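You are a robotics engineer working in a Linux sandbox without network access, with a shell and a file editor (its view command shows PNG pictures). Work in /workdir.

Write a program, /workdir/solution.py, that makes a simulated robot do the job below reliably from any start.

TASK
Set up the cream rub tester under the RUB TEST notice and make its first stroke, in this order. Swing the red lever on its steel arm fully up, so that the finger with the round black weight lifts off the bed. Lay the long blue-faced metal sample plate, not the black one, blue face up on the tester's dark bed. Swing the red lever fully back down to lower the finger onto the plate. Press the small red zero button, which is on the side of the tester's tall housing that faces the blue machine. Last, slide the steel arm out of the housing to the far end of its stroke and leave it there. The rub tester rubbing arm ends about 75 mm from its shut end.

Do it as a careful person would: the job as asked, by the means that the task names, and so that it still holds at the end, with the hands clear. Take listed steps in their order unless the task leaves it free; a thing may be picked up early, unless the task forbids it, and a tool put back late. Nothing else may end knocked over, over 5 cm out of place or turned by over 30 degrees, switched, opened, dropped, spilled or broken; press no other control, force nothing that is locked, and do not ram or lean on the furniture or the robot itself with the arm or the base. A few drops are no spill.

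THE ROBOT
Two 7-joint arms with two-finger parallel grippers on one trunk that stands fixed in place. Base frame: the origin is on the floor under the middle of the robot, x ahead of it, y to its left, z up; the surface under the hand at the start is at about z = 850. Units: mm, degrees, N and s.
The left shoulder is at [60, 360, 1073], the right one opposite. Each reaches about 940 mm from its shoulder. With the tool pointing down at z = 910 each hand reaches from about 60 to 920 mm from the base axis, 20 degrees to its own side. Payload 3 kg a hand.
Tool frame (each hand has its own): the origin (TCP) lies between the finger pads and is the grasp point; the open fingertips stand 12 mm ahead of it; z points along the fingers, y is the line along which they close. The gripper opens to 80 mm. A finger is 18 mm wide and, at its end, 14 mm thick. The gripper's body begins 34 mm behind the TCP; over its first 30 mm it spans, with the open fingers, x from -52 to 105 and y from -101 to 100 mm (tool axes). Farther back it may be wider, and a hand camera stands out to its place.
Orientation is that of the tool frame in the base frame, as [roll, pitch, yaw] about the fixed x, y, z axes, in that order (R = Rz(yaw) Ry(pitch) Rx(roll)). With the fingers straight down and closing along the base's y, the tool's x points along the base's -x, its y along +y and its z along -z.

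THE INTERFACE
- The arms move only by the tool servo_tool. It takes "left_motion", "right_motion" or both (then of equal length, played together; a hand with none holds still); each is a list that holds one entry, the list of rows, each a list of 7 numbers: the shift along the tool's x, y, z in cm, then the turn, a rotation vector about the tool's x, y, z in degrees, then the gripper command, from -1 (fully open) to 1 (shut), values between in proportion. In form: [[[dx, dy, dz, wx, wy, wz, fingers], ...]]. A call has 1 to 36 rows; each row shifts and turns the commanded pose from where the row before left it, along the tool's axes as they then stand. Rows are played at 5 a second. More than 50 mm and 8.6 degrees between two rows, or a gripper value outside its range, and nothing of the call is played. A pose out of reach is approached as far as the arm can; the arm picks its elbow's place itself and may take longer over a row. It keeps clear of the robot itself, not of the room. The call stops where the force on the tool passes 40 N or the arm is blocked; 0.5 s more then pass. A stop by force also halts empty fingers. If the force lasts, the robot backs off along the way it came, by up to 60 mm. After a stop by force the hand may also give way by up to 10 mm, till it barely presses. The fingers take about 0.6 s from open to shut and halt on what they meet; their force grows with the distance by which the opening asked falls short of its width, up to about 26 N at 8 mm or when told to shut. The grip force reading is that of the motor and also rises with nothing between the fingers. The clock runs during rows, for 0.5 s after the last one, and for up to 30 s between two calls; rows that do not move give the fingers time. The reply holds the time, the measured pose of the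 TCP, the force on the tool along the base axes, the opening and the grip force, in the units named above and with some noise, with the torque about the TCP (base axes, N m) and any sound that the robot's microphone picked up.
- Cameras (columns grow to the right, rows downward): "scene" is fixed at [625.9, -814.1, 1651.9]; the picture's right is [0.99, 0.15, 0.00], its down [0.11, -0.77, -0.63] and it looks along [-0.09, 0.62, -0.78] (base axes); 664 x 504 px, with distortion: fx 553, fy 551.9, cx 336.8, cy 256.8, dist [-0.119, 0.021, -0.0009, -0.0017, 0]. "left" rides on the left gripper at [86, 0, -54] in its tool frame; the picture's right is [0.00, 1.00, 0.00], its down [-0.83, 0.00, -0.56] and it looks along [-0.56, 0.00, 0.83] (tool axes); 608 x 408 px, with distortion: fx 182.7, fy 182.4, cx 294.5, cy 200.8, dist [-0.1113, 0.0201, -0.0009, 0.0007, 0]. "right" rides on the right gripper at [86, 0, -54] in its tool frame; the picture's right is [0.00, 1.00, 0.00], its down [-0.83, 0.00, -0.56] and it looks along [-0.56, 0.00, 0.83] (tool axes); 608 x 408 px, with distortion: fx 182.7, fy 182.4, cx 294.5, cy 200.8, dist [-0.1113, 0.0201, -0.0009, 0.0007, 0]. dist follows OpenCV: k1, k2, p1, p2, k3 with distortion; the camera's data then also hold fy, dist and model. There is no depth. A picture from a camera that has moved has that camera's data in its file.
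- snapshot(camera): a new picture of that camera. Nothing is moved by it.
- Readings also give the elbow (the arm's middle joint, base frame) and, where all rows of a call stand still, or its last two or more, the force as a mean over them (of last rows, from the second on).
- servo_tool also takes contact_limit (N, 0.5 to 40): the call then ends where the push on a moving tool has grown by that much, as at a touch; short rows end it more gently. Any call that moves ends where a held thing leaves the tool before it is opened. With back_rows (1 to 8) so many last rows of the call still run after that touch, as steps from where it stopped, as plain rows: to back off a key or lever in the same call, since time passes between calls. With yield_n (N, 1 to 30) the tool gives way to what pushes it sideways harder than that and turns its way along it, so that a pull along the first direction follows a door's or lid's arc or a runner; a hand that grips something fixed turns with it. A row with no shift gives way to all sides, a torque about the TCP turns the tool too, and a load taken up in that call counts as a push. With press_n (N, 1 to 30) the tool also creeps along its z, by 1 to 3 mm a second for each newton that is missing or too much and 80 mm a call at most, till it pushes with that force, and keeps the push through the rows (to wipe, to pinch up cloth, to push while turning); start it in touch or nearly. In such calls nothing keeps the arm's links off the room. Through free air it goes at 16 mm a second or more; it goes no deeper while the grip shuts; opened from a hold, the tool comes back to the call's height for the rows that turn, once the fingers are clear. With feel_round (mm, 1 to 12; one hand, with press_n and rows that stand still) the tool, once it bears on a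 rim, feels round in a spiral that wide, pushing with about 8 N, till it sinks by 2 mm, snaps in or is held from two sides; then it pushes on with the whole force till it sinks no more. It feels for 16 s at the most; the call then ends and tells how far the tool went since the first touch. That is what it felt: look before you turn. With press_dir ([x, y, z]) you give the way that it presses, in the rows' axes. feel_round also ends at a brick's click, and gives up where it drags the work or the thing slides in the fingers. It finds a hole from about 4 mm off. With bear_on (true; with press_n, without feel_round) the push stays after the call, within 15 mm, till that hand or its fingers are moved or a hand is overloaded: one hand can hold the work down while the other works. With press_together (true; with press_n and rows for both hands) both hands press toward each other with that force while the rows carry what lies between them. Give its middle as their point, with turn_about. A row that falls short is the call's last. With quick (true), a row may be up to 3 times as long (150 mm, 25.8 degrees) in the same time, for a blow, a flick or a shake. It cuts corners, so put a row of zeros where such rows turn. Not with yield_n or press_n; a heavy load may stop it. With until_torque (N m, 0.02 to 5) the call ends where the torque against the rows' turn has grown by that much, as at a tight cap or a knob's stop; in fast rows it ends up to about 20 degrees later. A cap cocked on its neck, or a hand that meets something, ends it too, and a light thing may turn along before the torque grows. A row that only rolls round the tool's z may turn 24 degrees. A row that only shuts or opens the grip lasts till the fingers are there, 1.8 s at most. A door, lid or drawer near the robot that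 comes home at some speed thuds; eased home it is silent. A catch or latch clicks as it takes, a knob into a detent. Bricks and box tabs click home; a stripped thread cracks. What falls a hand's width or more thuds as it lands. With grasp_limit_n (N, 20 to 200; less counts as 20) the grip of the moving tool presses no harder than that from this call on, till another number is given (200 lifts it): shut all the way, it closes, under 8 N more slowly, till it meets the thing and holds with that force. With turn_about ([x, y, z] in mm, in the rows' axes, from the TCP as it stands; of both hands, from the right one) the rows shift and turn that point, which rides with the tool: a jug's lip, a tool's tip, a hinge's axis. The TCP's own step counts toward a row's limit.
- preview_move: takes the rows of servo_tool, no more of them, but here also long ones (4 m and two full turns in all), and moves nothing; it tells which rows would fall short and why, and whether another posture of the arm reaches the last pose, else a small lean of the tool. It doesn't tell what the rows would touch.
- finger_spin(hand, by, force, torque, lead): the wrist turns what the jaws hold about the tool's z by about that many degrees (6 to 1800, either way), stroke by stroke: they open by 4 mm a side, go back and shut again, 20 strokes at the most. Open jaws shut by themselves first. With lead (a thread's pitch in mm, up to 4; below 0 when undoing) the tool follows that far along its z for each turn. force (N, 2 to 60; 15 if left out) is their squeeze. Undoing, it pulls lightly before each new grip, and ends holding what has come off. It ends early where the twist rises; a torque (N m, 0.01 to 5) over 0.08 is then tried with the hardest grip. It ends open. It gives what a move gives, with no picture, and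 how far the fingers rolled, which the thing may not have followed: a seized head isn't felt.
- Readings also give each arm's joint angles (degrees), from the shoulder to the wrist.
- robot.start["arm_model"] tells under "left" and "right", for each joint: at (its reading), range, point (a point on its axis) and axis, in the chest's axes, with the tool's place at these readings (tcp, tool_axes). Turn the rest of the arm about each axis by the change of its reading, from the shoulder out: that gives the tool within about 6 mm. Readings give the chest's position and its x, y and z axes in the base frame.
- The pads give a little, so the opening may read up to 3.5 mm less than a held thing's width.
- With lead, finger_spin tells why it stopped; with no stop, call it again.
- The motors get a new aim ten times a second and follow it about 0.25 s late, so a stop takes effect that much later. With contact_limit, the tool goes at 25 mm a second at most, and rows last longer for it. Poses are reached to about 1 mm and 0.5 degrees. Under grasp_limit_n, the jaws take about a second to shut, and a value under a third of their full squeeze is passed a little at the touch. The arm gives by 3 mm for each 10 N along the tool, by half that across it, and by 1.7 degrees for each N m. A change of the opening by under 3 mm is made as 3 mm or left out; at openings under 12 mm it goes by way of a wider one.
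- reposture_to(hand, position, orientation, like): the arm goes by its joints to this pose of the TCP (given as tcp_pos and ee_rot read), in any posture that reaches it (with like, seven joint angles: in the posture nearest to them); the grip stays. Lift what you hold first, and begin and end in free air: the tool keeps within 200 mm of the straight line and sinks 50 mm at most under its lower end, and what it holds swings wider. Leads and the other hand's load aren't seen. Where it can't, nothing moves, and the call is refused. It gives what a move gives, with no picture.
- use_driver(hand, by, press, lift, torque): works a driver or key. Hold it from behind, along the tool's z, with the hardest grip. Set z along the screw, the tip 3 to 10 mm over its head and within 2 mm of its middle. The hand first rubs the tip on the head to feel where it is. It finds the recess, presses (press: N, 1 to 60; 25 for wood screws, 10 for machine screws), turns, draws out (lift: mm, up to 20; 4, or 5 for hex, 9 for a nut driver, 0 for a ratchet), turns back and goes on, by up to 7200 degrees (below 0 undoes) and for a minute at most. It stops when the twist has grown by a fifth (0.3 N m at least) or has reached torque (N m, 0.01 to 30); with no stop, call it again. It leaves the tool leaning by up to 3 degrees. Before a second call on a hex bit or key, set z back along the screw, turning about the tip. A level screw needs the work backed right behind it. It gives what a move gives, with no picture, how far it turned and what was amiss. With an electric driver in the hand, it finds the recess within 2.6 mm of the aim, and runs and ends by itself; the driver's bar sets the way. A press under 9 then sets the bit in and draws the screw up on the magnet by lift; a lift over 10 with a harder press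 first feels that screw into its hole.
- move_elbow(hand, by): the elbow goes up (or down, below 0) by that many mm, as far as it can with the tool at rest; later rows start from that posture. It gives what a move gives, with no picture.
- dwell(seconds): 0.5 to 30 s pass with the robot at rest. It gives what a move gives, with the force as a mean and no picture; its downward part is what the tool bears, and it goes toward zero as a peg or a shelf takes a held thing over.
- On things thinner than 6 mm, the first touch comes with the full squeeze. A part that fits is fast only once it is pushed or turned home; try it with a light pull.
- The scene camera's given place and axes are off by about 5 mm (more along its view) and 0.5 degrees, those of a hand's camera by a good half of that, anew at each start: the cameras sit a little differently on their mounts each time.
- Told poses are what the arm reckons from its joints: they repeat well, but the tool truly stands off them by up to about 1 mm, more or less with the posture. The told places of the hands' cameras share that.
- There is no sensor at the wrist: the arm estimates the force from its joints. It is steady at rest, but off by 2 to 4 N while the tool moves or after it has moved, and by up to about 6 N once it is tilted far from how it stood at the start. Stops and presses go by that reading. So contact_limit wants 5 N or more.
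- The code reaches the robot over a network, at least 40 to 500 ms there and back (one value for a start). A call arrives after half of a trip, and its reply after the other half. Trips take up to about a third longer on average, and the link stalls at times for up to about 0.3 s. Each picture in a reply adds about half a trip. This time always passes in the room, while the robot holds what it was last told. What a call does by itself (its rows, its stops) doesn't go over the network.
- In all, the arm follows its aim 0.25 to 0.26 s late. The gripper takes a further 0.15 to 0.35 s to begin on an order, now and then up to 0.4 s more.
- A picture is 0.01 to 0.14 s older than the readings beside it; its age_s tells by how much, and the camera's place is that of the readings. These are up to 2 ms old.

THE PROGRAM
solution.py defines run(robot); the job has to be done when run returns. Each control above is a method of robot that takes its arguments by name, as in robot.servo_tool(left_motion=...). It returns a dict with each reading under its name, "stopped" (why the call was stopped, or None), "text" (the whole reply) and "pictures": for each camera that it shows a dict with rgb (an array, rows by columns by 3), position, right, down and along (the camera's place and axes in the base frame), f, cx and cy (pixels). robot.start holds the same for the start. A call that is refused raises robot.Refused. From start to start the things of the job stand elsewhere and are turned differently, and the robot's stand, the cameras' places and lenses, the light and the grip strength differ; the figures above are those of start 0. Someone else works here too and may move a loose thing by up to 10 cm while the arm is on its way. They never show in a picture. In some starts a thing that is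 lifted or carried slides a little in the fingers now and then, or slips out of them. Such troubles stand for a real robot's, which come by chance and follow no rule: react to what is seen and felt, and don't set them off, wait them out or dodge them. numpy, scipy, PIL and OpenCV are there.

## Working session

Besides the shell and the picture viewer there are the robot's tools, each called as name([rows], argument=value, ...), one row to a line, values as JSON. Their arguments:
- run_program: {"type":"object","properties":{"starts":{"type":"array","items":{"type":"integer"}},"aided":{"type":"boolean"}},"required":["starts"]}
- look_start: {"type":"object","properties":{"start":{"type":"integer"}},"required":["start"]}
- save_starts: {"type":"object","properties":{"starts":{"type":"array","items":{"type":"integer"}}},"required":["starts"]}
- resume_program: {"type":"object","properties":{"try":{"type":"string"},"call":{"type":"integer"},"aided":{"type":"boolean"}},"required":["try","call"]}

Start 0 reads:
time_s: 0.0
left_tcp_pos: [587.0, -18.7, 1169.1]
left_ee_rot: [180.0, 0.0, 180.0]
left_force: [0.0, 0.0, 0.0]
left_moment: [0.0, 0.0, 0.0]
left_finger_gap: 80.0
left_gripper_force: 0.1
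left_joint angles: [28.6, 16.7, 8.5, 82.2, -2.5, 81.3, 37.2]
left_elbow: [202.0, 268.2, 1352.0]
right_tcp_pos: [454.1, -523.6, 1212.1]
right_ee_rot: [-180.0, 0.0, 180.0]
right_force: [0.0, 0.0, 0.0]
right_moment: [0.0, 0.0, 0.0]
right_finger_gap: 80.0
right_gripper_force: 0.1
right_joint angles: [-19.8, -24.1, -2.2, 122.7, -0.9, 81.4, -21.7]
right_elbow: [8.1, -344.9, 1395.0]
chest position: [-0.1, -0.1, 1073.0]
chest axes: [[1.0, 0.0, 0.0], [0.0, 1.0, 0.0], [0.0, 0.0, 1.0]]
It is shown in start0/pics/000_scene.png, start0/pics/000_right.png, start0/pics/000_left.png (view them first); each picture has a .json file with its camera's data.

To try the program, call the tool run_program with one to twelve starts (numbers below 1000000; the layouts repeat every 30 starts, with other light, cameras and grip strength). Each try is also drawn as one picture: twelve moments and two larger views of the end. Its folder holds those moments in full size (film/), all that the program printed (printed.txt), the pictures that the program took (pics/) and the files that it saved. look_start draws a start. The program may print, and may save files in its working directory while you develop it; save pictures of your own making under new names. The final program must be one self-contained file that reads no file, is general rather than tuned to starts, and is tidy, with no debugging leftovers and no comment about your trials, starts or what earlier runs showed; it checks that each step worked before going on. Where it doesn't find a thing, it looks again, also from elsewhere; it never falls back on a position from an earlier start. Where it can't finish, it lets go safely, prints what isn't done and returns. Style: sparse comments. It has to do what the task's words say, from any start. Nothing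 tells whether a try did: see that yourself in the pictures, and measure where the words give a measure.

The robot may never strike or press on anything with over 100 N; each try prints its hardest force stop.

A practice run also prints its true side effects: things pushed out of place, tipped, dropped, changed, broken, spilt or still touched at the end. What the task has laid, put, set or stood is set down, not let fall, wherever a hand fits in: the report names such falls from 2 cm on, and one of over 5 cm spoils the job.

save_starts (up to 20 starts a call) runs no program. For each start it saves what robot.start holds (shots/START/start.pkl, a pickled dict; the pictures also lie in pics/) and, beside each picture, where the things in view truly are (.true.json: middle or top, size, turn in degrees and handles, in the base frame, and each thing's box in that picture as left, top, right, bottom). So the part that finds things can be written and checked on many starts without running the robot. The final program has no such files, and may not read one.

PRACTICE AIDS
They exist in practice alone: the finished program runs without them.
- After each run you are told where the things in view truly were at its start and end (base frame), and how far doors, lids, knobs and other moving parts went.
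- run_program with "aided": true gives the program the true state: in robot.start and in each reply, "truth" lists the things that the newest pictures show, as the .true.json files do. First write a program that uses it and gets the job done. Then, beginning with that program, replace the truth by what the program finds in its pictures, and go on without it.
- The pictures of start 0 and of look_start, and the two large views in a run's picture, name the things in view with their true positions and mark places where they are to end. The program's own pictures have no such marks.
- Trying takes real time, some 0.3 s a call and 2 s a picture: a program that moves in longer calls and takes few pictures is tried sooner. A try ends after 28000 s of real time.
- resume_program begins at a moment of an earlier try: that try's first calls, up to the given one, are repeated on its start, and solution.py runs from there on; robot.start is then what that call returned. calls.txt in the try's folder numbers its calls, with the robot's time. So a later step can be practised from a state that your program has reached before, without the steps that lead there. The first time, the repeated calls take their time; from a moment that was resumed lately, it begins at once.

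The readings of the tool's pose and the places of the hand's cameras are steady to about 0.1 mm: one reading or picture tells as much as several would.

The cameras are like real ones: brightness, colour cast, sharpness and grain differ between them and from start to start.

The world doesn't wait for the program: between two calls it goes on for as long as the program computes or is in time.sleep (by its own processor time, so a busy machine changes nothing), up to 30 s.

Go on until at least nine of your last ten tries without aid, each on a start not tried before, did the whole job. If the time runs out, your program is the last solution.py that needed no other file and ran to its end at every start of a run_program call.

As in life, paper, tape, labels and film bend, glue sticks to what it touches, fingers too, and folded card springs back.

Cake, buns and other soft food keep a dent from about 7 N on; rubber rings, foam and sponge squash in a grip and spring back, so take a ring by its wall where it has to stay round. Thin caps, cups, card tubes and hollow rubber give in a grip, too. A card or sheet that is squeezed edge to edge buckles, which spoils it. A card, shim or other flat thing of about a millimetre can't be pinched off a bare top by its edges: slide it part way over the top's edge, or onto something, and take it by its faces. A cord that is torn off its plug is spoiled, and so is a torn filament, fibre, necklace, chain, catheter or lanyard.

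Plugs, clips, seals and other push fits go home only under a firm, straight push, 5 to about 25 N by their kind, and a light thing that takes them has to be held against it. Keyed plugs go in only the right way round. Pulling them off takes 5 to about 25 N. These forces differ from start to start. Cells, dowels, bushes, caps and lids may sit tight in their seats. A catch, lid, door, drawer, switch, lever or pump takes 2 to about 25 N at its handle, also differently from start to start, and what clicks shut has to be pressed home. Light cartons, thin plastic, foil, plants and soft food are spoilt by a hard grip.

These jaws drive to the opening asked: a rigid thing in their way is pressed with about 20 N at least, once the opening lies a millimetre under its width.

```bash
cd /workdir; ls -laR . | head -50; cat start0/pics/*.json
```

```text
.:
total 16
drwxr-xr-x  4 agent agent 4096 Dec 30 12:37 .
drwxr-xr-x 22 root  root  4096 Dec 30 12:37 ..
drwxr-xr-x  2 agent agent 4096 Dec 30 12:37 pics
drwxr-xr-x  3 agent agent 4096 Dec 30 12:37 start0

./pics:
total 8
drwxr-xr-x 2 agent agent 4096 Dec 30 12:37 .
drwxr-xr-x 4 agent agent 4096 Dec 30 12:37 ..

./start0:
total 12
drwxr-xr-x 3 agent agent 4096 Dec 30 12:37 .
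drwxr-xr-x 4 agent agent 4096 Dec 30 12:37 ..
drwxr-xr-x 2 agent agent 4096 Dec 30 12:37 pics

./start0/pics:
total 1164
drwxr-xr-x 2 agent agent   4096 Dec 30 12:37 .
drwxr-xr-x 3 agent agent   4096 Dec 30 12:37 ..
-rw-r--r-- 1 agent agent    272 Jan  1  1970 000_left.json
-rw-r--r-- 1 agent agent 377355 Jan  1  1970 000_left.png
-rw-r--r-- 1 agent agent    273 Jan  1  1970 000_right.json
-rw-r--r-- 1 agent agent 381166 Jan  1  1970 000_right.png
-rw-r--r-- 1 agent agent    270 Jan  1  1970 000_scene.json
-rw-r--r-- 1 agent agent 401955 Jan  1  1970 000_scene.png
{"position": [501.1, -19.3, 1223.1], "right": [-0.0001, 1.0, 0.0007], "down": [0.8269, -0.0003, 0.5623], "along": [0.5623, 0.0007, -0.827], "f": 182.7, "cx": 294.5, "cy": 200.8, "fy": 182.4, "dist": [-0.1113, 0.0201, -0.0009, 0.0007, 0], "model": "radial", "age_s": 0.125}{"position": [367.8, -523.9, 1267.0], "right": [-0.0001, 1.0, 0.0012], "down": [0.8269, -0.0006, 0.5623], "along": [0.5623, 0.001, -0.8269], "f": 182.7, "cx": 294.5, "cy": 200.8, "fy": 182.4, "dist": [-0.1113, 0.0201, -0.0009, 0.0007, 0], "model": "radial", "age_s": 0.124}{"position": [625.9, -814.1, 1651.9], "right": [0.989, 0.1481, 0.0], "down": [0.1149, -0.7673, -0.6309], "along": [-0.0935, 0.624, -0.7758], "f": 553.0, "cx": 336.8, "cy": 256.8, "fy": 551.9, "dist": [-0.119, 0.021, -0.0009, -0.0017, 0], "model": "radial", "age_s": 0.1}
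```

View /workdir/start0/pics/000_scene.png

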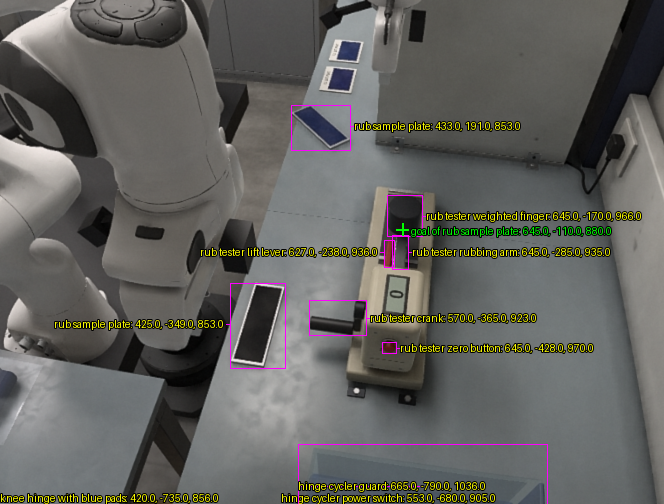

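View /workdir/start0/pics/000_right.png

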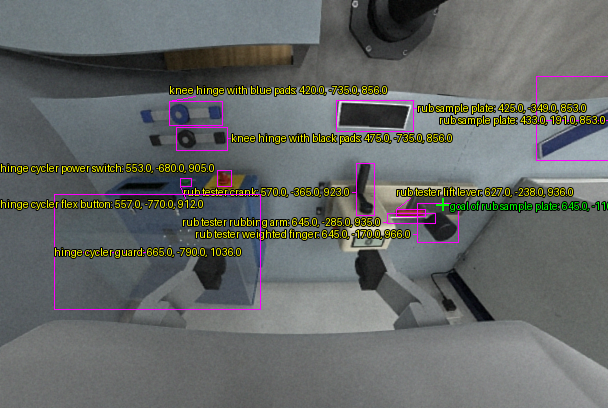

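View /workdir/start0/pics/000_left.png

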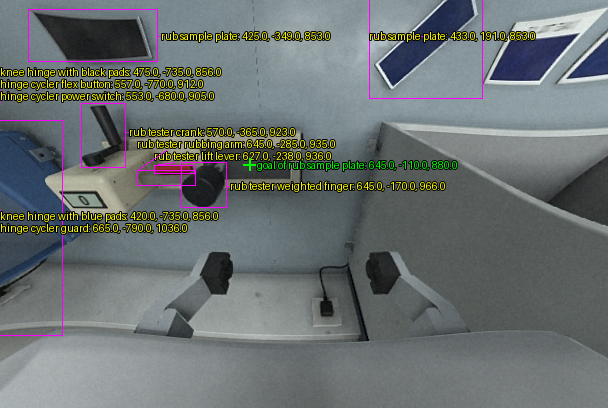

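save_starts(starts=[0,1,2,3,4,5,6,7,8,9,10,11,12,13,14,15,16,17,18,19])

```text
shots/0: start.pkl, pics/000_scene.true.json, pics/000_right.true.json, pics/000_left.true.json
shots/1: start.pkl, pics/000_scene.true.json, pics/000_right.true.json, pics/000_left.true.json
shots/2: start.pkl, pics/000_scene.true.json, pics/000_right.true.json, pics/000_left.true.json
shots/3: start.pkl, pics/000_scene.true.json, pics/000_right.true.json, pics/000_left.true.json
shots/4: start.pkl, pics/000_scene.true.json, pics/000_right.true.json, pics/000_left.true.json
shots/5: start.pkl, pics/000_scene.true.json, pics/000_right.true.json, pics/000_left.true.json
shots/6: start.pkl, pics/000_scene.true.json, pics/000_right.true.json, pics/000_left.true.json
shots/7: start.pkl, pics/000_scene.true.json, pics/000_right.true.json, pics/000_left.true.json
shots/8: start.pkl, pics/000_scene.true.json, pics/000_right.true.json, pics/000_left.true.json
shots/9: start.pkl, pics/000_scene.true.json, pics/000_right.true.json, pics/000_left.true.json
shots/10: start.pkl, pics/000_scene.true.json, pics/000_right.true.json, pics/000_left.true.json
shots/11: start.pkl, pics/000_scene.true.json, pics/000_right.true.json, pics/000_left.true.json
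shots/12: start.pkl, pics/000_scene.true.json, pics/000_right.true.json, pics/000_left.true.json
shots/13: start.pkl, pics/000_scene.true.json, pics/000_right.true.json, pics/000_left.true.json
shots/14: start.pkl, pics/000_scene.true.json, pics/000_right.true.json, pics/000_left.true.json
shots/15: start.pkl, pics/000_scene.true.json, pics/000_right.true.json, pics/000_left.true.json
shots/16: start.pkl, pics/000_scene.true.json, pics/000_right.true.json, pics/000_left.true.json
shots/17: start.pkl, pics/000_scene.true.json, pics/000_right.true.json, pics/000_left.true.json
shots/18: start.pkl, pics/000_scene.true.json, pics/000_right.true.json, pics/000_left.true.json
shots/19: start.pkl, pics/000_scene.true.json, pics/000_right.true.json, pics/000_left.true.json
```

look_start(start=1)

```text
time_s: 0.0
left_tcp_pos: [484.5, 3.9, 1192.4]
left_ee_rot: [180.0, 0.0, 179.9]
left_force: [0.0, 0.0, 0.0]
left_moment: [0.0, 0.0, 0.0]
left_finger_gap: 80.0
left_gripper_force: 0.2
left_joint angles: [34.2, -1.6, 5.7, 102.6, 0.1, 79.1, 39.8]
left_elbow: [116.0, 312.0, 1391.0]
right_tcp_pos: [460.1, -372.0, 1163.7]
right_ee_rot: [-180.0, 0.0, -180.0]
right_force: [0.0, 0.0, 0.0]
right_moment: [0.0, 0.0, 0.0]
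right_finger_gap: 80.0
right_gripper_force: 0.0
right_joint angles: [0.9, -28.9, -2.2, 133.7, -1.1, 75.2, -0.7]
right_elbow: [-19.9, -363.8, 1389.1]
chest position: [0.2, 0.0, 1072.9]
chest axes: [[1.0, 0.0, 0.0], [0.0, 1.0, 0.0], [0.0, 0.0, 1.0]]
pictures: runs/002_start1/pics/000_scene.png, runs/002_start1/pics/000_right.png, runs/002_start1/pics/000_left.png
```

save_starts(starts=[20,21,22,23,24,25,26,27,28,29])

```text
shots/20: start.pkl, pics/000_scene.true.json, pics/000_right.true.json, pics/000_left.true.json
shots/21: start.pkl, pics/000_scene.true.json, pics/000_right.true.json, pics/000_left.true.json
shots/22: start.pkl, pics/000_scene.true.json, pics/000_right.true.json, pics/000_left.true.json
shots/23: start.pkl, pics/000_scene.true.json, pics/000_right.true.json, pics/000_left.true.json
shots/24: start.pkl, pics/000_scene.true.json, pics/000_right.true.json, pics/000_left.true.json
shots/25: start.pkl, pics/000_scene.true.json, pics/000_right.true.json, pics/000_left.true.json
shots/26: start.pkl, pics/000_scene.true.json, pics/000_right.true.json, pics/000_left.true.json
shots/27: start.pkl, pics/000_scene.true.json, pics/000_right.true.json, pics/000_left.true.json
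shots/28: start.pkl, pics/000_scene.true.json, pics/000_right.true.json, pics/000_left.true.json
shots/29: start.pkl, pics/000_scene.true.json, pics/000_right.true.json, pics/000_left.true.json
```

```bash
cd /workdir; ls shots/0 shots/0/pics; cat shots/0/pics/000_scene.true.json; echo; python3 -c "
import pickle
d=pickle.load(open('shots/0/start.pkl','rb'))
for k,v in d.items():
    if k!='pictures': print(k,':',v)
print({k:{a:(b if a!='rgb' else b.shape) for a,b in v.items()} for k,v in d['pictures'].items()})
"; nproc; free -g; python3 -c "import cv2,scipy,numpy;print(cv2.__version__,scipy.__version__,numpy.__version__)"; pip list 2>/dev/null
```

```text
shots/0:
pics
start.pkl

shots/0/pics:
000_left.json
000_left.png
000_left.true.json
000_right.json
000_right.png
000_right.true.json
000_scene.json
000_scene.png
000_scene.true.json
{"time_s": 0.0, "things": [{"name": "rub tester lift lever", "centre": [627.0, -238.0, 936.0], "handles": [[627.0, -258.0, 936.0]], "moves": "turns", "axis": [-1.0, 0.0, 0.0], "pivot": [627.0, -208.0, 936.0], "now": -0.0, "shut_open": [0.0, 50.0], "box": [384, 240, 394, 267]}, {"name": "rub sample plate", "centre": [433.0, 191.0, 853.0], "size": [160.0, 55.0, 7.0], "yaw": 135.0, "tilt": 0, "foot_top_z": [850.0, 857.0], "box": [291, 105, 350, 150]}, {"name": "rub tester bed", "top": [645.0, -110.0, 880.0], "size": [170.0, 90.0], "yaw": -90.0}, {"name": "rub tester zero button", "centre": [645.0, -428.0, 970.0], "handles": [[645.0, -432.0, 970.0]], "moves": "slides", "axis": [0.0, 1.0, 0.0], "now": -0.0, "shut_open": [0.0, 4.0], "box": [382, 342, 396, 353]}, {"name": "rub tester rubbing arm", "centre": [645.0, -285.0, 935.0], "moves": "slides", "axis": [0.0, 1.0, 0.0], "now": 0.0, "shut_open": [0.0, 85.0], "box": [392, 235, 408, 269]}, {"name":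 "rub tester weighted finger", "centre": [645.0, -170.0, 966.0], "moves": "slides", "axis": [0.0, 0.0, 1.0], "now": -0.0, "shut_open": [0.0, 20.0], "box": [387, 195, 422, 236]}, {"name": "rub tester crank", "centre": [570.0, -365.0, 923.0], "handles": [[551.0, -365.0, 905.0]], "moves": "turns", "axis": [-1.0, 0.0, 0.0], "pivot": [603.0, -365.0, 960.0], "now": 0.0, "shut_open": [0.0, 360.0], "box": [309, 300, 366, 335]}, {"name": "hinge cycler power switch", "centre": [553.0, -680.0, 905.0], "handles": [[547.0, -680.0, 905.0]], "moves": "turns", "axis": [1.0, 0.0, 0.0], "pivot": [565.0, -680.0, 905.0], "now": 0.0, "shut_open": [0.0, 90.0], "box": [281, 521, 299, 527]}, {"name": "hinge cycler guard", "centre": [665.0, -790.0, 1036.0], "handles": [[540.0, -790.0, 1010.0]], "moves": "turns", "axis": [0.0, 1.0, 0.0], "pivot": [823.0, -790.0, 1067.0], "now": -0.0, "shut_open": [0.0, 85.0], "box": [298, 444, 547, 527]}, {"name": "rub sample plate", "centre": [425.0, -349.0, 853.0], "size": [160.0, 55.0, 7.0], "yaw": -90.0, "tilt": 0, "foot_top_z": [850.0, 857.0], "box": [230, 283, 285, 368]}, {"name": "hinge cycler flex button", "centre": [557.0, -770.0, 912.0], "handles": [[553.0, -770.0, 912.0]], "moves": "slides", "axis": [1.0, 0.0, 0.0], "now": -0.0, "shut_open": [0.0, 4.0]}, {"name": "knee hinge with black pads", "centre": [475.0, -735.0, 856.0], "size": [113.0, 41.0, 13.0], "yaw": -90.0, "tilt": 0, "foot_top_z": [850.0, 863.0]}, {"name": "knee hinge with blue pads", "centre": [420.0, -735.0, 856.0], "size": [113.0, 41.0, 13.0], "yaw": -90.0, "tilt": 0, "foot_top_z": [850.0, 863.0], "box": [188, 520, 207, 525]}]}
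stopped : None
text : time_s: 0.0
left_tcp_pos: [587.0, -18.7, 1169.1]
left_ee_rot: [180.0, 0.0, 180.0]
left_force: [0.0, 0.0, 0.0]
left_moment: [0.0, 0.0, 0.0]
left_finger_gap: 80.0
left_gripper_force: 0.1
left_joint angles: [28.6, 16.7, 8.5, 82.2, -2.5, 81.3, 37.2]
left_elbow: [202.0, 268.2, 1352.0]
right_tcp_pos: [454.1, -523.6, 1212.1]
right_ee_rot: [-180.0, 0.0, 180.0]
right_force: [0.0, 0.0, 0.0]
right_moment: [0.0, 0.0, 0.0]
right_finger_gap: 80.0
right_gripper_force: 0.1
right_joint angles: [-19.8, -24.1, -2.2, 122.7, -0.9, 81.4, -21.7]
right_elbow: [8.1, -344.9, 1395.0]
chest position: [-0.1, -0.1, 1073.0]
chest axes: [[1.0, 0.0, 0.0], [0.0, 1.0, 0.0], [0.0, 0.0, 1.0]]
time_s : 0.0
left_tcp_pos : [587.0, -18.7, 1169.1]
left_ee_rot : [180.0, 0.0, 180.0]
left_force : [0.0, 0.0, 0.0]
left_moment : [0.0, 0.0, 0.0]
left_finger_gap : 80.0
left_gripper_force : 0.1
left_joint angles : [28.6, 16.7, 8.5, 82.2, -2.5, 81.3, 37.2]
left_elbow : [202.0, 268.2, 1352.0]
right_tcp_pos : [454.1, -523.6, 1212.1]
right_ee_rot : [-180.0, 0.0, 180.0]
right_force : [0.0, 0.0, 0.0]
right_moment : [0.0, 0.0, 0.0]
right_finger_gap : 80.0
right_gripper_force : 0.1
right_joint angles : [-19.8, -24.1, -2.2, 122.7, -0.9, 81.4, -21.7]
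right_elbow : [8.1, -344.9, 1395.0]
chest position : [-0.1, -0.1, 1073.0]
chest axes : [[1.0, 0.0, 0.0], [0.0, 1.0, 0.0], [0.0, 0.0, 1.0]]
arm_model : {'left': {'at': [28.6, 16.66, 8.54, 82.17, -2.46, 81.34, 37.17], 'range': [[-164.0, 164.0], [-99.0, 99.0], [-164.0, 164.0], [6.0, 174.0], [-164.0, 164.0], [-33.0, 179.0], [-209.0, 119.0]], 'point': [[60.0, 360.0, 0.0], [60.0, 360.0, 0.0], [139.5, 316.6, 302.7], [202.3, 268.5, 279.4], [516.9, 34.5, 303.1], [516.9, 34.5, 303.1], [587.0, -18.6, 196.1]], 'axis': [[0.0, 0.0, -1.0], [0.4786, 0.878, 0.0], [-0.2517, 0.1372, -0.958], [0.5983, 0.8002, -0.0426], [-0.7879, 0.5971, 0.1503], [0.604, 0.797, -0.0001], [-0.0001, 0.0002, 1.0]], 'slides': [False, False, False, False, False, False, False], 'tcp': [587.0, -18.7, 96.1], 'tool_axes': [[-1.0, -0.0002, -0.0001], [-0.0002, 1.0, -0.0002], [0.0001, -0.0002, -1.0]]}, 'right': {'at': [-19.82, -24.08, -2.21, 122.68, -0.9, 81.39, -21.71], 'range': [[-164.0, 164.0], [-99.0, 99.0], [-164.0, 164.0], [6.0, 174.0], [-164.0, 164.0], [-33.0, 179.0], [-209.0, 119.0]], 'point': [[60.0, -360.0, 0.0], [60.0, -360.0, 0.0], [-61.3, -316.3, 288.5], [8.4, -344.8, 322.1], [372.2, -491.0, 346.2], [372.2, -491.0, 346.2], [453.9, -523.5, 239.2]], 'axis': [[0.0, 0.0, 1.0], [0.3391, 0.9407, 0.0], [-0.3839, 0.1384, 0.913], [0.372, 0.9281, 0.0157], [0.9186, -0.3656, -0.1497], [0.3698, 0.9291, 0.0001], [0.0001, 0.0001, -1.0]], 'slides': [False, False, False, False, False, False, False], 'tcp': [454.0, -523.5, 139.2], 'tool_axes': [[-1.0, -0.0001, -0.0001], [-0.0001, 1.0, 0.0001], [0.0001, 0.0001, -1.0]]}}
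{'scene': {'position': array([ 625.9, -814.1, 1651.9]), 'right': array([0.989 , 0.1481, 0.    ]), 'down': array([ 0.1149, -0.7673, -0.6309]), 'along': array([-0.0935,  0.624 , -0.7758]), 'f': 553.0, 'cx': 336.8, 'cy': 256.8, 'fy': 551.9, 'dist': array([-0.119 ,  0.021 , -0.0009, -0.0017,  0.    ]), 'model': 'radial', 'age_s': 0.1, 'rgb': (504, 664, 3)}, 'right': {'position': array([ 367.8, -523.9, 1267. ]), 'right': array([-1.0e-04,  1.0e+00,  1.2e-03]), 'down': array([ 8.269e-01, -6.000e-04,  5.623e-01]), 'along': array([ 0.5623,  0.001 , -0.8269]), 'f': 182.7, 'cx': 294.5, 'cy': 200.8, 'fy': 182.4, 'dist': array([-0.1113,  0.0201, -0.0009,  0.0007,  0.    ]), 'model': 'radial', 'age_s': 0.124, 'rgb': (408, 608, 3)}, 'left': {'position': array([ 501.1,  -19.3, 1223.1]), 'right': array([-1.e-04,  1.e+00,  7.e-04]), 'down': array([ 8.269e-01, -3.000e-04,  5.623e-01]), 'along': array([ 5.623e-01,  7.000e-04, -8.270e-01]), 'f': 182.7, 'cx': 294.5, 'cy': 200.8, 'fy': 182.4, 'dist': array([-0.1113,  0.0201, -0.0009,  0.0007,  0.    ]), 'model': 'radial', 'age_s': 0.125, 'rgb': (408, 608, 3)}}
2
               total        used        free      shared  buff/cache   available
Mem:               3           0           3           0           0           3
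Swap:              0           0           0
4.12.0 1.16.1 2.3.5
```

View /workdir/runs/002_start1/pics/000_scene.png

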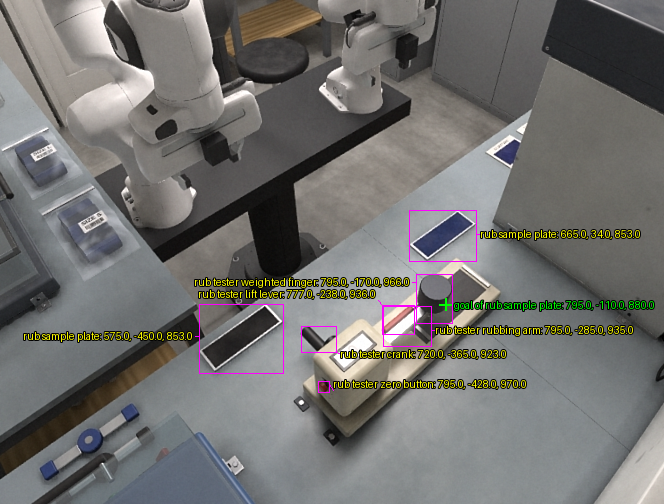

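```bash
cd /workdir; cat > tab.py <<'E'
import json,pickle,numpy as np
for s in range(30):
    T={}
    pl=[]
    for c in ['scene','left','right']:
        for t in json.load(open(f'shots/{s}/pics/000_{c}.true.json'))['things']:
            if t['name']=='rub sample plate':
                k=(tuple(t['centre']),t['yaw'],tuple(t['size']),t['tilt'])
                if k not in pl: pl.append(k)
            else: T[t['name']]=t
    d=pickle.load(open(f'shots/{s}/start.pkl','rb'))
    b=T.get('rub tester bed',{})
    print(s,'bed',b.get('top'),b.get('yaw'),'lev',T['rub tester lift lever']['pivot'],T['rub tester lift lever']['now'],'arm',T['rub tester rubbing arm']['now'],'pl',[(p[0][:2],p[1]) for p in pl],set((p[0][2],p[2],p[3]) for p in pl))
    print('    L',d['left_tcp_pos'],d['left_ee_rot'],'R',d['right_tcp_pos'],d['right_ee_rot'],'cam',d['pictures']['scene']['position'],d['pictures']['scene']['f'],d['pictures']['left']['f'],d['pictures']['left']['rgb'].shape,d['pictures']['scene']['rgb'].shape, d['chest position'])
E
python3 tab.py
cat > mont.py <<'E'
import sys
from PIL import Image,ImageDraw
def mont(files,out,cols,scale=1.0,labels=None):
    ims=[Image.open(f).convert('RGB') for f in files]
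    w=max(i.width for i in ims);h=max(i.height for i in ims)
    w=int(w*scale);h=int(h*scale)
    rows=(len(ims)+cols-1)//cols
    M=Image.new('RGB',(w*cols,h*rows))
    for k,i in enumerate(ims):
        i=i.resize((int(i.width*scale),int(i.height*scale)),Image.LANCZOS)
        ImageDraw.Draw(i).text((4,4),labels[k] if labels else files[k],fill=(255,255,0))
        M.paste(i,((k%cols)*w,(k//cols)*h))
    M.save(out)
if __name__=='__main__':
    mont(sys.argv[4:],sys.argv[1],int(sys.argv[2]),float(sys.argv[3]))
E
python3 mont.py pics/m1.png 4 0.72 $(for s in $(seq 0 11); do echo shots/$s/pics/000_scene.png; done)
python3 mont.py pics/m2.png 4 0.72 $(for s in $(seq 12 23); do echo shots/$s/pics/000_scene.png; done)
```

```text
0 bed [645.0, -110.0, 880.0] -90.0 lev [627.0, -208.0, 936.0] -0.0 arm 0.0 pl [((433.0, 191.0), 135.0), ((425.0, -349.0), -90.0)] {(853.0, (160.0, 55.0, 7.0), 0)}
    L [587.0, -18.7, 1169.1] [180.0, 0.0, 180.0] R [454.1, -523.6, 1212.1] [-180.0, 0.0, 180.0] cam [ 625.9 -814.1 1651.9] 553.0 182.7 (408, 608, 3) (504, 664, 3) [-0.1, -0.1, 1073.0]
1 bed [795.0, -110.0, 880.0] -90.0 lev [777.0, -208.0, 936.0] -0.0 arm 0.0 pl [((665.0, 34.0), 88.0), ((575.0, -450.0), -90.0)] {(853.0, (160.0, 55.0, 7.0), 0)}
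    L [484.5, 3.9, 1192.4] [180.0, 0.0, 179.9] R [460.1, -372.0, 1163.7] [-180.0, 0.0, -180.0] cam [1034.8 -612.8 1694.2] 490.2 182.7 (408, 608, 3) (504, 664, 3) [0.2, 0.0, 1072.9]
2 bed [591.0, -746.0, 880.0] -135.0 lev [509.0, -802.0, 936.0] -0.0 arm 0.0 pl [((708.0, -406.0), 23.0)] {(853.0, (160.0, 55.0, 7.0), 0)}
    L [479.1, -74.4, 1226.0] [-180.0, 0.1, 180.0] R [438.7, -504.9, 1204.8] [180.0, 0.0, -179.8] cam [-337.6 -601.2 1705.5] 611.0 182.7 (408, 608, 3) (504, 664, 3) [0.1, 0.1, 1073.0]
3 bed [605.0, 378.0, 880.0] -45.0 lev [661.0, 296.0, 936.0] -0.0 arm 0.0 pl [((448.0, 331.0), -130.0), ((660.0, 12.0), -45.0)] {(853.0, (160.0, 55.0, 7.0), 0)}
    L [369.3, 374.9, 1212.5] [180.0, 0.0, -180.0] R [527.5, -8.8, 1141.9] [-180.0, 0.0, -180.0] cam [1154.8  253.9 1653.6] 517.4 182.7 (408, 608, 3) (504, 664, 3) [-0.1, 0.0, 1073.2]
4 bed [695.0, -160.0, 880.0] -90.0 lev [677.0, -258.0, 936.0] -0.0 arm 0.0 pl [((499.0, 158.0), 4.0), ((475.0, -452.0), -90.0)] {(853.0, (160.0, 55.0, 7.0), 0)}
    L [485.6, -6.3, 1201.7] [-180.0, 0.0, -179.9] R [385.8, -485.2, 1158.8] [180.0, -0.1, 180.0] cam [1020.2 -653.3 1701.5] 553.2 182.7 (408, 608, 3) (504, 664, 3) [0.0, 0.1, 1073.0]
5 bed [645.0, -410.0, 880.0] -90.0 lev [627.0, -508.0, 936.0] -0.0 arm 0.0 pl [((460.0, -97.0), -94.0), ((425.0, -681.0), -90.0)] {(853.0, (160.0, 55.0, 7.0), 0)}
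    L [332.2, -47.0, 1148.5] [180.0, 0.0, 179.9] R [422.8, -526.7, 1226.4] [-180.0, 0.0, 180.0] cam [ -217.6 -1073.6  1865.5] 611.0 182.7 (408, 608, 3) (504, 664, 3) [0.1, 0.0, 1072.8]
6 bed [645.0, -110.0, 880.0] -90.0 lev [627.0, -208.0, 936.0] -0.0 arm 0.0 pl [((479.0, 72.0), -40.0), ((425.0, -447.0), -90.0)] {(853.0, (160.0, 55.0, 7.0), 0)}
    L [551.2, -10.1, 1166.4] [-180.0, -0.1, -180.0] R [348.7, -378.9, 1159.9] [-180.0, 0.0, -180.0] cam [ 953.3 -550.1 1697.8] 583.6 182.7 (408, 608, 3) (504, 664, 3) [0.1, 0.1, 1073.1]
7 bed [745.0, -210.0, 880.0] -90.0 lev [727.0, -308.0, 936.0] -0.0 arm 0.0 pl [((536.0, 107.0), -161.0), ((525.0, -466.0), -90.0)] {(853.0, (160.0, 55.0, 7.0), 0)}
    L [332.9, -46.0, 1126.0] [180.0, 0.0, -180.0] R [365.8, -472.1, 1207.0] [180.0, 0.0, -180.0] cam [ 279.2  780.7 1747.5] 577.6 182.7 (408, 608, 3) (504, 664, 3) [-0.1, 0.0, 1072.8]
8 bed [645.0, -110.0, 880.0] -90.0 lev [627.0, -208.0, 936.0] -0.0 arm 0.0 pl [((445.0, 216.0), 124.0), ((425.0, -216.0), -90.0)] {(853.0, (160.0, 55.0, 7.0), 0)}
    L [548.3, -11.7, 1129.8] [180.0, 0.0, -180.0] R [408.8, -427.0, 1213.4] [-180.0, 0.0, 180.0] cam [ 914.1 -638.4 1706.8] 570.5 182.7 (408, 608, 3) (504, 664, 3) [-0.0, -0.0, 1073.2]
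9 bed [745.0, -110.0, 880.0] -90.0 lev [727.0, -208.0, 936.0] -0.0 arm 0.0 pl [((636.0, 90.0), -50.0), ((525.0, -390.0), -90.0)] {(853.0, (160.0, 55.0, 7.0), 0)}
    L [481.6, 57.7, 1226.3] [-180.0, 0.0, 180.0] R [417.8, -397.9, 1220.1] [-180.0, 0.0, -180.0] cam [ 338.3  753.  1773.5] 611.0 182.7 (408, 608, 3) (504, 664, 3) [-0.0, -0.1, 1073.0]
10 bed [795.0, -160.0, 880.0] -90.0 lev [777.0, -258.0, 936.0] -0.0 arm 0.0 pl [((656.0, -3.0), -118.0), ((575.0, -435.0), -90.0)] {(853.0, (160.0, 55.0, 7.0), 0)}
    L [485.4, -3.7, 1158.8] [-179.9, 0.0, -179.9] R [479.0, -394.0, 1211.2] [180.0, 0.0, -180.0] cam [ 609.   390.2 1595.8] 444.1 182.7 (408, 608, 3) (504, 664, 3) [-0.0, -0.1, 1072.8]
11 bed [745.0, -110.0, 880.0] -90.0 lev [727.0, -208.0, 936.0] -0.0 arm 0.0 pl [((551.0, 83.0), -8.0), ((525.0, -361.0), -90.0)] {(853.0, (160.0, 55.0, 7.0), 0)}
    L [580.6, 53.1, 1229.8] [-179.9, 0.3, -179.6] R [463.5, -464.6, 1153.4] [-180.0, 0.0, 180.0] cam [ 331.5  474.3 1477.1] 448.1 182.7 (408, 608, 3) (504, 664, 3) [-0.0, 0.2, 1073.0]
12 bed [695.0, -260.0, 880.0] -90.0 lev [677.0, -358.0, 936.0] -0.0 arm 0.0 pl [((582.0, -111.0), -145.0), ((475.0, -497.0), -90.0)] {(853.0, (160.0, 55.0, 7.0), 0)}
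    L [480.0, -70.7, 1225.7] [-180.0, 0.0, -180.0] R [394.5, -574.9, 1201.5] [180.0, 0.0, 180.0] cam [ 721.7 -944.8 1642.4] 447.6 182.7 (408, 608, 3) (504, 664, 3) [-0.0, -0.0, 1073.1]
13 bed [695.0, -160.0, 880.0] -90.0 lev [677.0, -258.0, 936.0] -0.0 arm 0.0 pl [((514.0, -108.0), -3.0), ((475.0, -399.0), -90.0)] {(853.0, (160.0, 55.0, 7.0), 0)}
    L [483.5, -38.0, 1131.1] [-180.0, 0.0, 180.0] R [372.8, -454.5, 1222.8] [-180.0, 0.0, 180.0] cam [ 654.5  196.9 1657.7] 504.2 182.7 (408, 608, 3) (504, 664, 3) [0.0, 0.1, 1073.0]
14 bed [745.0, -110.0, 880.0] -90.0 lev [727.0, -208.0, 936.0] -0.0 arm 0.0 pl [((573.0, 269.0), 9.0), ((525.0, -191.0), -90.0)] {(853.0, (160.0, 55.0, 7.0), 0)}
    L [553.4, 83.1, 1233.0] [-180.0, 0.0, -180.0] R [390.7, -383.1, 1192.8] [180.0, 0.0, -180.0] cam [ 250.6 -547.3 1808.7] 544.2 182.7 (408, 608, 3) (504, 664, 3) [-0.2, 0.1, 1073.2]
15 bed [745.0, -110.0, 880.0] -90.0 lev [727.0, -208.0, 936.0] -0.0 arm 0.0 pl [((553.0, 214.0), 76.0), ((525.0, -330.0), -90.0)] {(853.0, (160.0, 55.0, 7.0), 0)}
    L [334.1, 35.0, 1134.8] [-180.0, -0.1, -179.9] R [472.2, -404.9, 1154.1] [-180.0, 0.1, -180.0] cam [1050.6 -527.4 1745.1] 526.0 182.7 (408, 608, 3) (504, 664, 3) [-0.0, -0.1, 1073.1]
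16 bed [695.0, -160.0, 880.0] -90.0 lev [677.0, -258.0, 936.0] -0.0 arm 0.0 pl [((486.0, 20.0), -59.0), ((475.0, -359.0), -90.0)] {(853.0, (160.0, 55.0, 7.0), 0)}
    L [334.6, -27.3, 1147.7] [-180.0, 0.0, 180.0] R [392.5, -491.1, 1223.8] [-180.0, 0.0, -180.0] cam [ 974.1 -695.9 1653. ] 515.9 182.7 (408, 608, 3) (504, 664, 3) [0.0, -0.0, 1072.9]
17 bed [745.0, -110.0, 880.0] -90.0 lev [727.0, -208.0, 936.0] -0.0 arm 0.0 pl [((547.0, 105.0), 41.0), ((525.0, -311.0), -90.0)] {(853.0, (160.0, 55.0, 7.0), 0)}
    L [484.9, -15.4, 1150.4] [180.0, 0.0, -180.0] R [378.2, -413.1, 1173.5] [-180.0, 0.0, 180.0] cam [1063.8 -727.2 1552.3] 575.6 182.7 (408, 608, 3) (504, 664, 3) [-0.2, 0.1, 1072.9]
18 bed [645.0, -110.0, 880.0] -90.0 lev [627.0, -208.0, 936.0] -0.0 arm 0.0 pl [((435.0, -106.0), -43.0), ((425.0, -397.0), -90.0)] {(853.0, (160.0, 55.0, 7.0), 0)}
    L [617.1, 42.2, 1166.4] [-180.0, 0.0, 179.9] R [440.5, -476.7, 1215.8] [-179.9, 0.0, -180.0] cam [   8.1 -645.2 1552.4] 593.8 182.7 (408, 608, 3) (504, 664, 3) [-0.0, -0.1, 1073.1]
19 bed [645.0, -110.0, 880.0] -90.0 lev [627.0, -208.0, 936.0] -0.0 arm 0.0 pl [((441.0, 223.0), 96.0), ((425.0, -205.0), -90.0)] {(853.0, (160.0, 55.0, 7.0), 0)}
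    L [568.0, -28.0, 1157.7] [-180.0, 0.0, -179.9] R [441.8, -455.5, 1181.4] [-180.0, 0.0, -180.0] cam [ 897.4 -530.3 1791.4] 584.0 182.7 (408, 608, 3) (504, 664, 3) [-0.0, 0.0, 1073.0]
20 bed [520.0, -675.0, 880.0] -135.0 lev [438.0, -732.0, 936.0] -0.0 arm 0.0 pl [((497.0, -380.0), -162.0)] {(853.0, (160.0, 55.0, 7.0), 0)}
    L [485.4, -10.2, 1177.7] [180.0, 0.0, -179.9] R [333.3, -450.6, 1139.8] [180.0, 0.0, 180.0] cam [-638.8 -484.2 1926.5] 584.7 182.7 (408, 608, 3) (504, 664, 3) [0.3, -0.0, 1072.8]
21 bed [745.0, -110.0, 880.0] -90.0 lev [727.0, -208.0, 936.0] -0.0 arm 0.0 pl [((563.0, 240.0), -28.0), ((525.0, -206.0), -90.0)] {(853.0, (160.0, 55.0, 7.0), 0)}
    L [404.6, 69.1, 1129.1] [180.0, 0.0, -180.0] R [415.4, -376.3, 1143.9] [180.0, 0.0, -180.0] cam [1069.8 -645.4 1657.5] 549.2 182.7 (408, 608, 3) (504, 664, 3) [0.1, -0.0, 1073.0]
22 bed [695.0, -160.0, 880.0] -90.0 lev [677.0, -258.0, 936.0] -0.0 arm 0.0 pl [((647.0, 23.0), -164.0), ((475.0, -445.0), -90.0)] {(853.0, (160.0, 55.0, 7.0), 0)}
    L [524.6, 1.6, 1164.7] [-180.0, 0.0, 179.9] R [415.9, -483.9, 1174.2] [-179.9, -0.1, -180.0] cam [ 999.5 -940.2 1965.3] 611.0 182.7 (408, 608, 3) (504, 664, 3) [-0.1, 0.0, 1073.1]
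23 bed [745.0, -110.0, 880.0] -90.0 lev [727.0, -208.0, 936.0] -0.0 arm 0.0 pl [((602.0, -48.0), -173.0), ((525.0, -382.0), -90.0)] {(853.0, (160.0, 55.0, 7.0), 0)}
    L [531.6, -14.6, 1147.6] [-180.0, 0.0, -180.0] R [415.7, -352.9, 1182.2] [-179.9, 0.0, -179.9] cam [1071.6 -602.3 1621.7] 567.6 182.7 (408, 608, 3) (504, 664, 3) [-0.1, -0.0, 1073.1]
24 bed [745.0, -160.0, 880.0] -90.0 lev [727.0, -258.0, 936.0] -0.0 arm 0.0 pl [((615.0, -21.0), 44.0), ((525.0, -349.0), -90.0)] {(853.0, (160.0, 55.0, 7.0), 0)}
    L [559.9, -1.6, 1232.5] [180.0, 0.0, 180.0] R [356.0, -381.9, 1209.8] [180.0, -0.1, -180.0] cam [ 286.7 -844.3 1617.3] 611.0 182.7 (408, 608, 3) (504, 664, 3) [0.0, 0.1, 1073.1]
25 bed [745.0, -110.0, 880.0] -90.0 lev [727.0, -208.0, 936.0] -0.0 arm 0.0 pl [((603.0, -140.0), 127.0), ((525.0, -437.0), -90.0)] {(853.0, (160.0, 55.0, 7.0), 0)}
    L [576.0, 31.1, 1169.4] [-180.0, 0.0, -179.8] R [477.9, -380.1, 1207.8] [-179.9, -0.2, -179.9] cam [  90.5 -666.1 1477.3] 593.2 182.7 (408, 608, 3) (504, 664, 3) [-0.1, -0.1, 1072.8]
26 bed [695.0, -110.0, 880.0] -90.0 lev [677.0, -208.0, 936.0] -0.0 arm 0.0 pl [((536.0, 26.0), -41.0), ((475.0, -376.0), -90.0)] {(853.0, (160.0, 55.0, 7.0), 0)}
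    L [586.3, 35.1, 1234.7] [180.0, 0.0, 180.0] R [479.6, -470.0, 1159.8] [180.0, 0.0, 180.0] cam [ 921.1 -627.6 1694.5] 488.2 182.7 (408, 608, 3) (504, 664, 3) [0.2, -0.1, 1073.1]
27 bed [745.0, -210.0, 880.0] -90.0 lev [727.0, -308.0, 936.0] -0.0 arm 0.0 pl [((512.0, 119.0), 95.0), ((525.0, -292.0), -90.0)] {(853.0, (160.0, 55.0, 7.0), 0)}
    L [484.9, -20.1, 1168.0] [180.0, 0.0, -180.0] R [350.3, -413.2, 1161.0] [-180.0, 0.0, 180.0] cam [    2.8 -1107.9  1796.7] 611.0 182.7 (408, 608, 3) (504, 664, 3) [-0.1, 0.1, 1072.8]
28 bed [645.0, -110.0, 880.0] -90.0 lev [627.0, -208.0, 936.0] -0.0 arm 0.0 pl [((458.0, 192.0), -117.0), ((425.0, -423.0), -90.0)] {(853.0, (160.0, 55.0, 7.0), 0)}
    L [484.2, 29.0, 1185.3] [180.0, 0.0, 180.0] R [511.2, -468.0, 1186.9] [180.0, 0.0, -180.0] cam [ 952.9 -466.5 1783.9] 611.0 182.7 (408, 608, 3) (504, 664, 3) [0.0, 0.0, 1073.1]
29 bed [595.0, -360.0, 880.0] -90.0 lev [577.0, -458.0, 936.0] -0.0 arm 0.0 pl [((530.0, -192.0), -22.0), ((405.0, -500.0), -90.0)] {(853.0, (160.0, 55.0, 7.0), 0)}
    L [331.8, -51.7, 1183.6] [179.9, 0.0, 180.0] R [426.9, -489.4, 1160.5] [-180.0, 0.1, 180.0] cam [-221.4 -925.4 1914.4] 611.0 182.7 (408, 608, 3) (504, 664, 3) [0.0, -0.0, 1072.9]
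```

View /workdir/pics/m1.png

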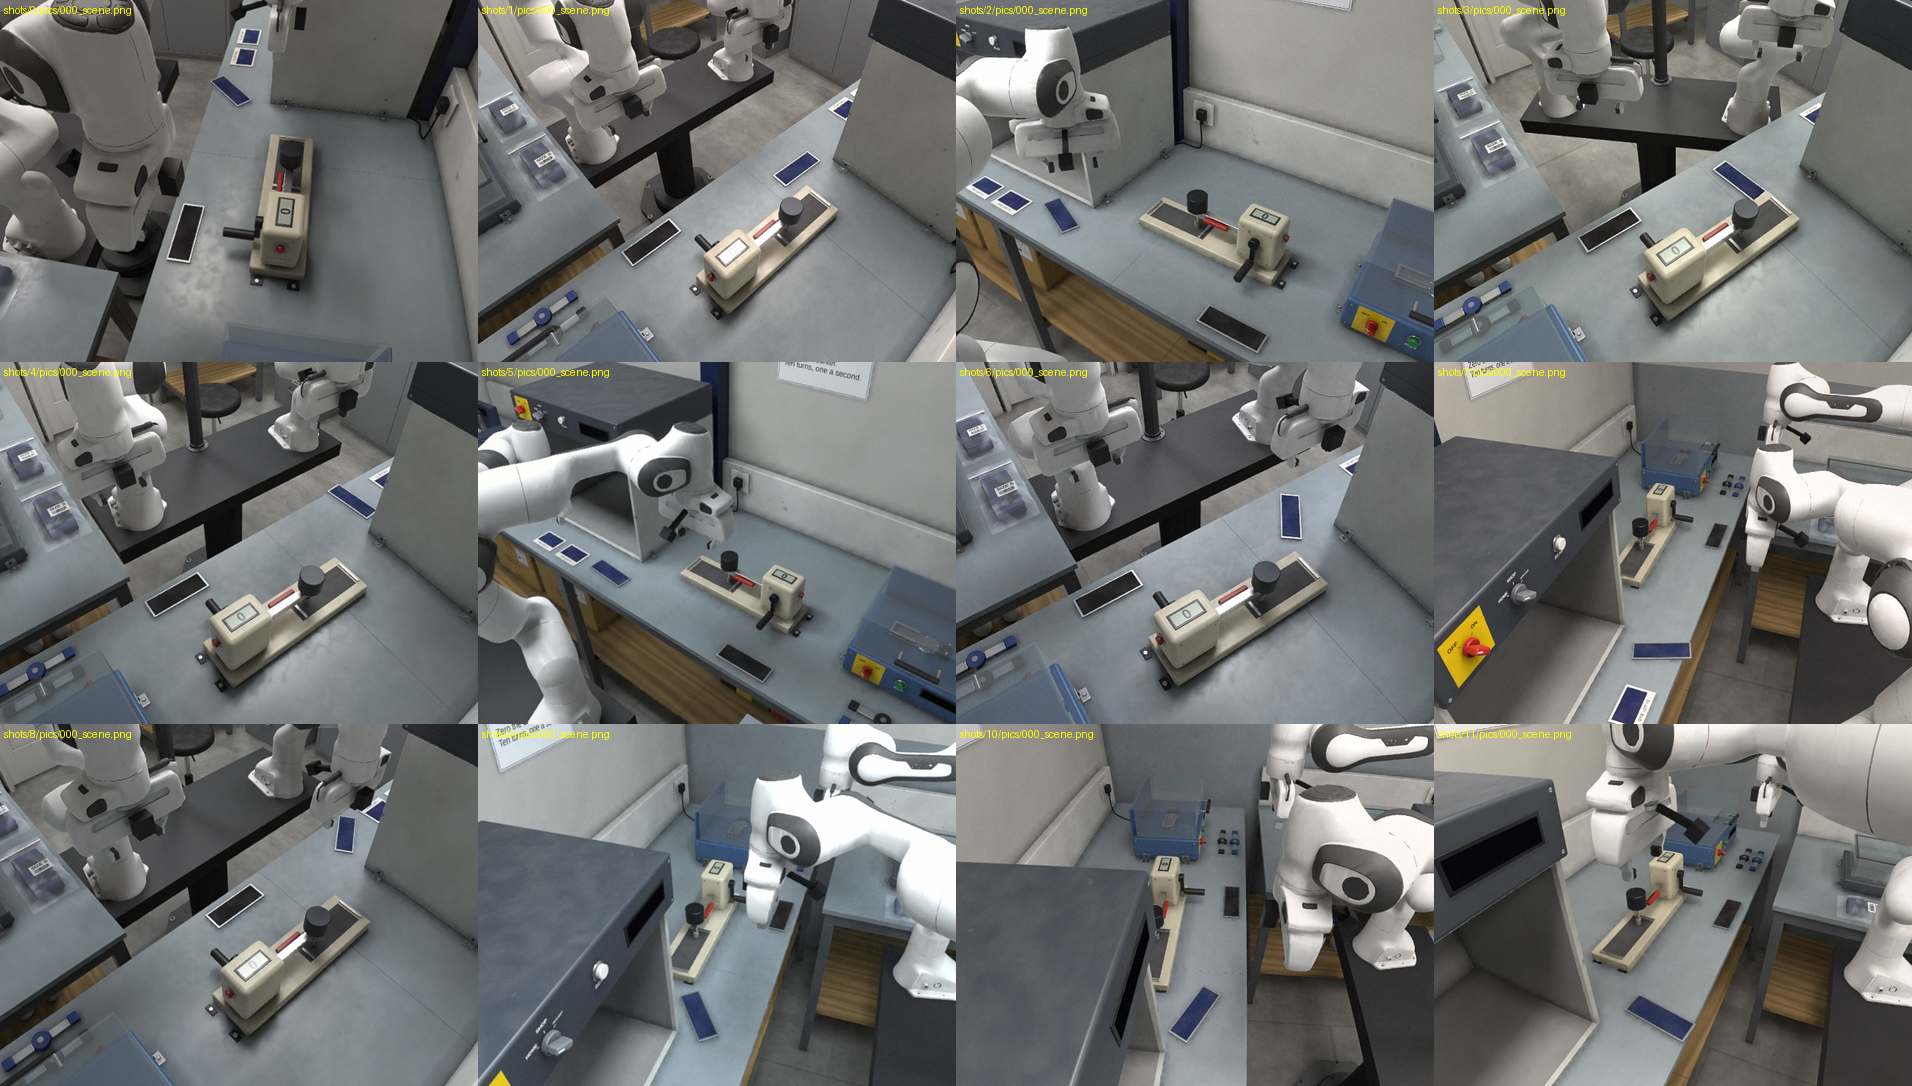

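```bash
cd /workdir; cat > crop.py <<'E'
import json
from PIL import Image,ImageDraw
M=Image.new('RGB',(1800,1200))
for k,s in enumerate([2,5,18,17,25,13]):
    T=json.load(open(f'shots/{s}/pics/000_scene.true.json'))['things']
    b=[t['box'] for t in T if t['name']=='rub tester lift lever' and 'box' in t][0]
    cx=(b[0]+b[2])/2;cy=(b[1]+b[3])/2
    im=Image.open(f'shots/{s}/pics/000_scene.png').crop((int(cx-130),int(cy-130),int(cx+130),int(cy+130))).resize((600,600),Image.BICUBIC)
    ImageDraw.Draw(im).text((4,4),str(s),fill=(255,255,0))
    M.paste(im,(k%3*600,k//3*600))
M.save('pics/c1.png')
E
python3 crop.py; python3 mont.py pics/m3.png 4 0.78 $(for s in 1 2 3 5 7 10 20 29; do echo shots/$s/pics/000_left.png shots/$s/pics/000_right.png; done)
```

```text
(no output)
```

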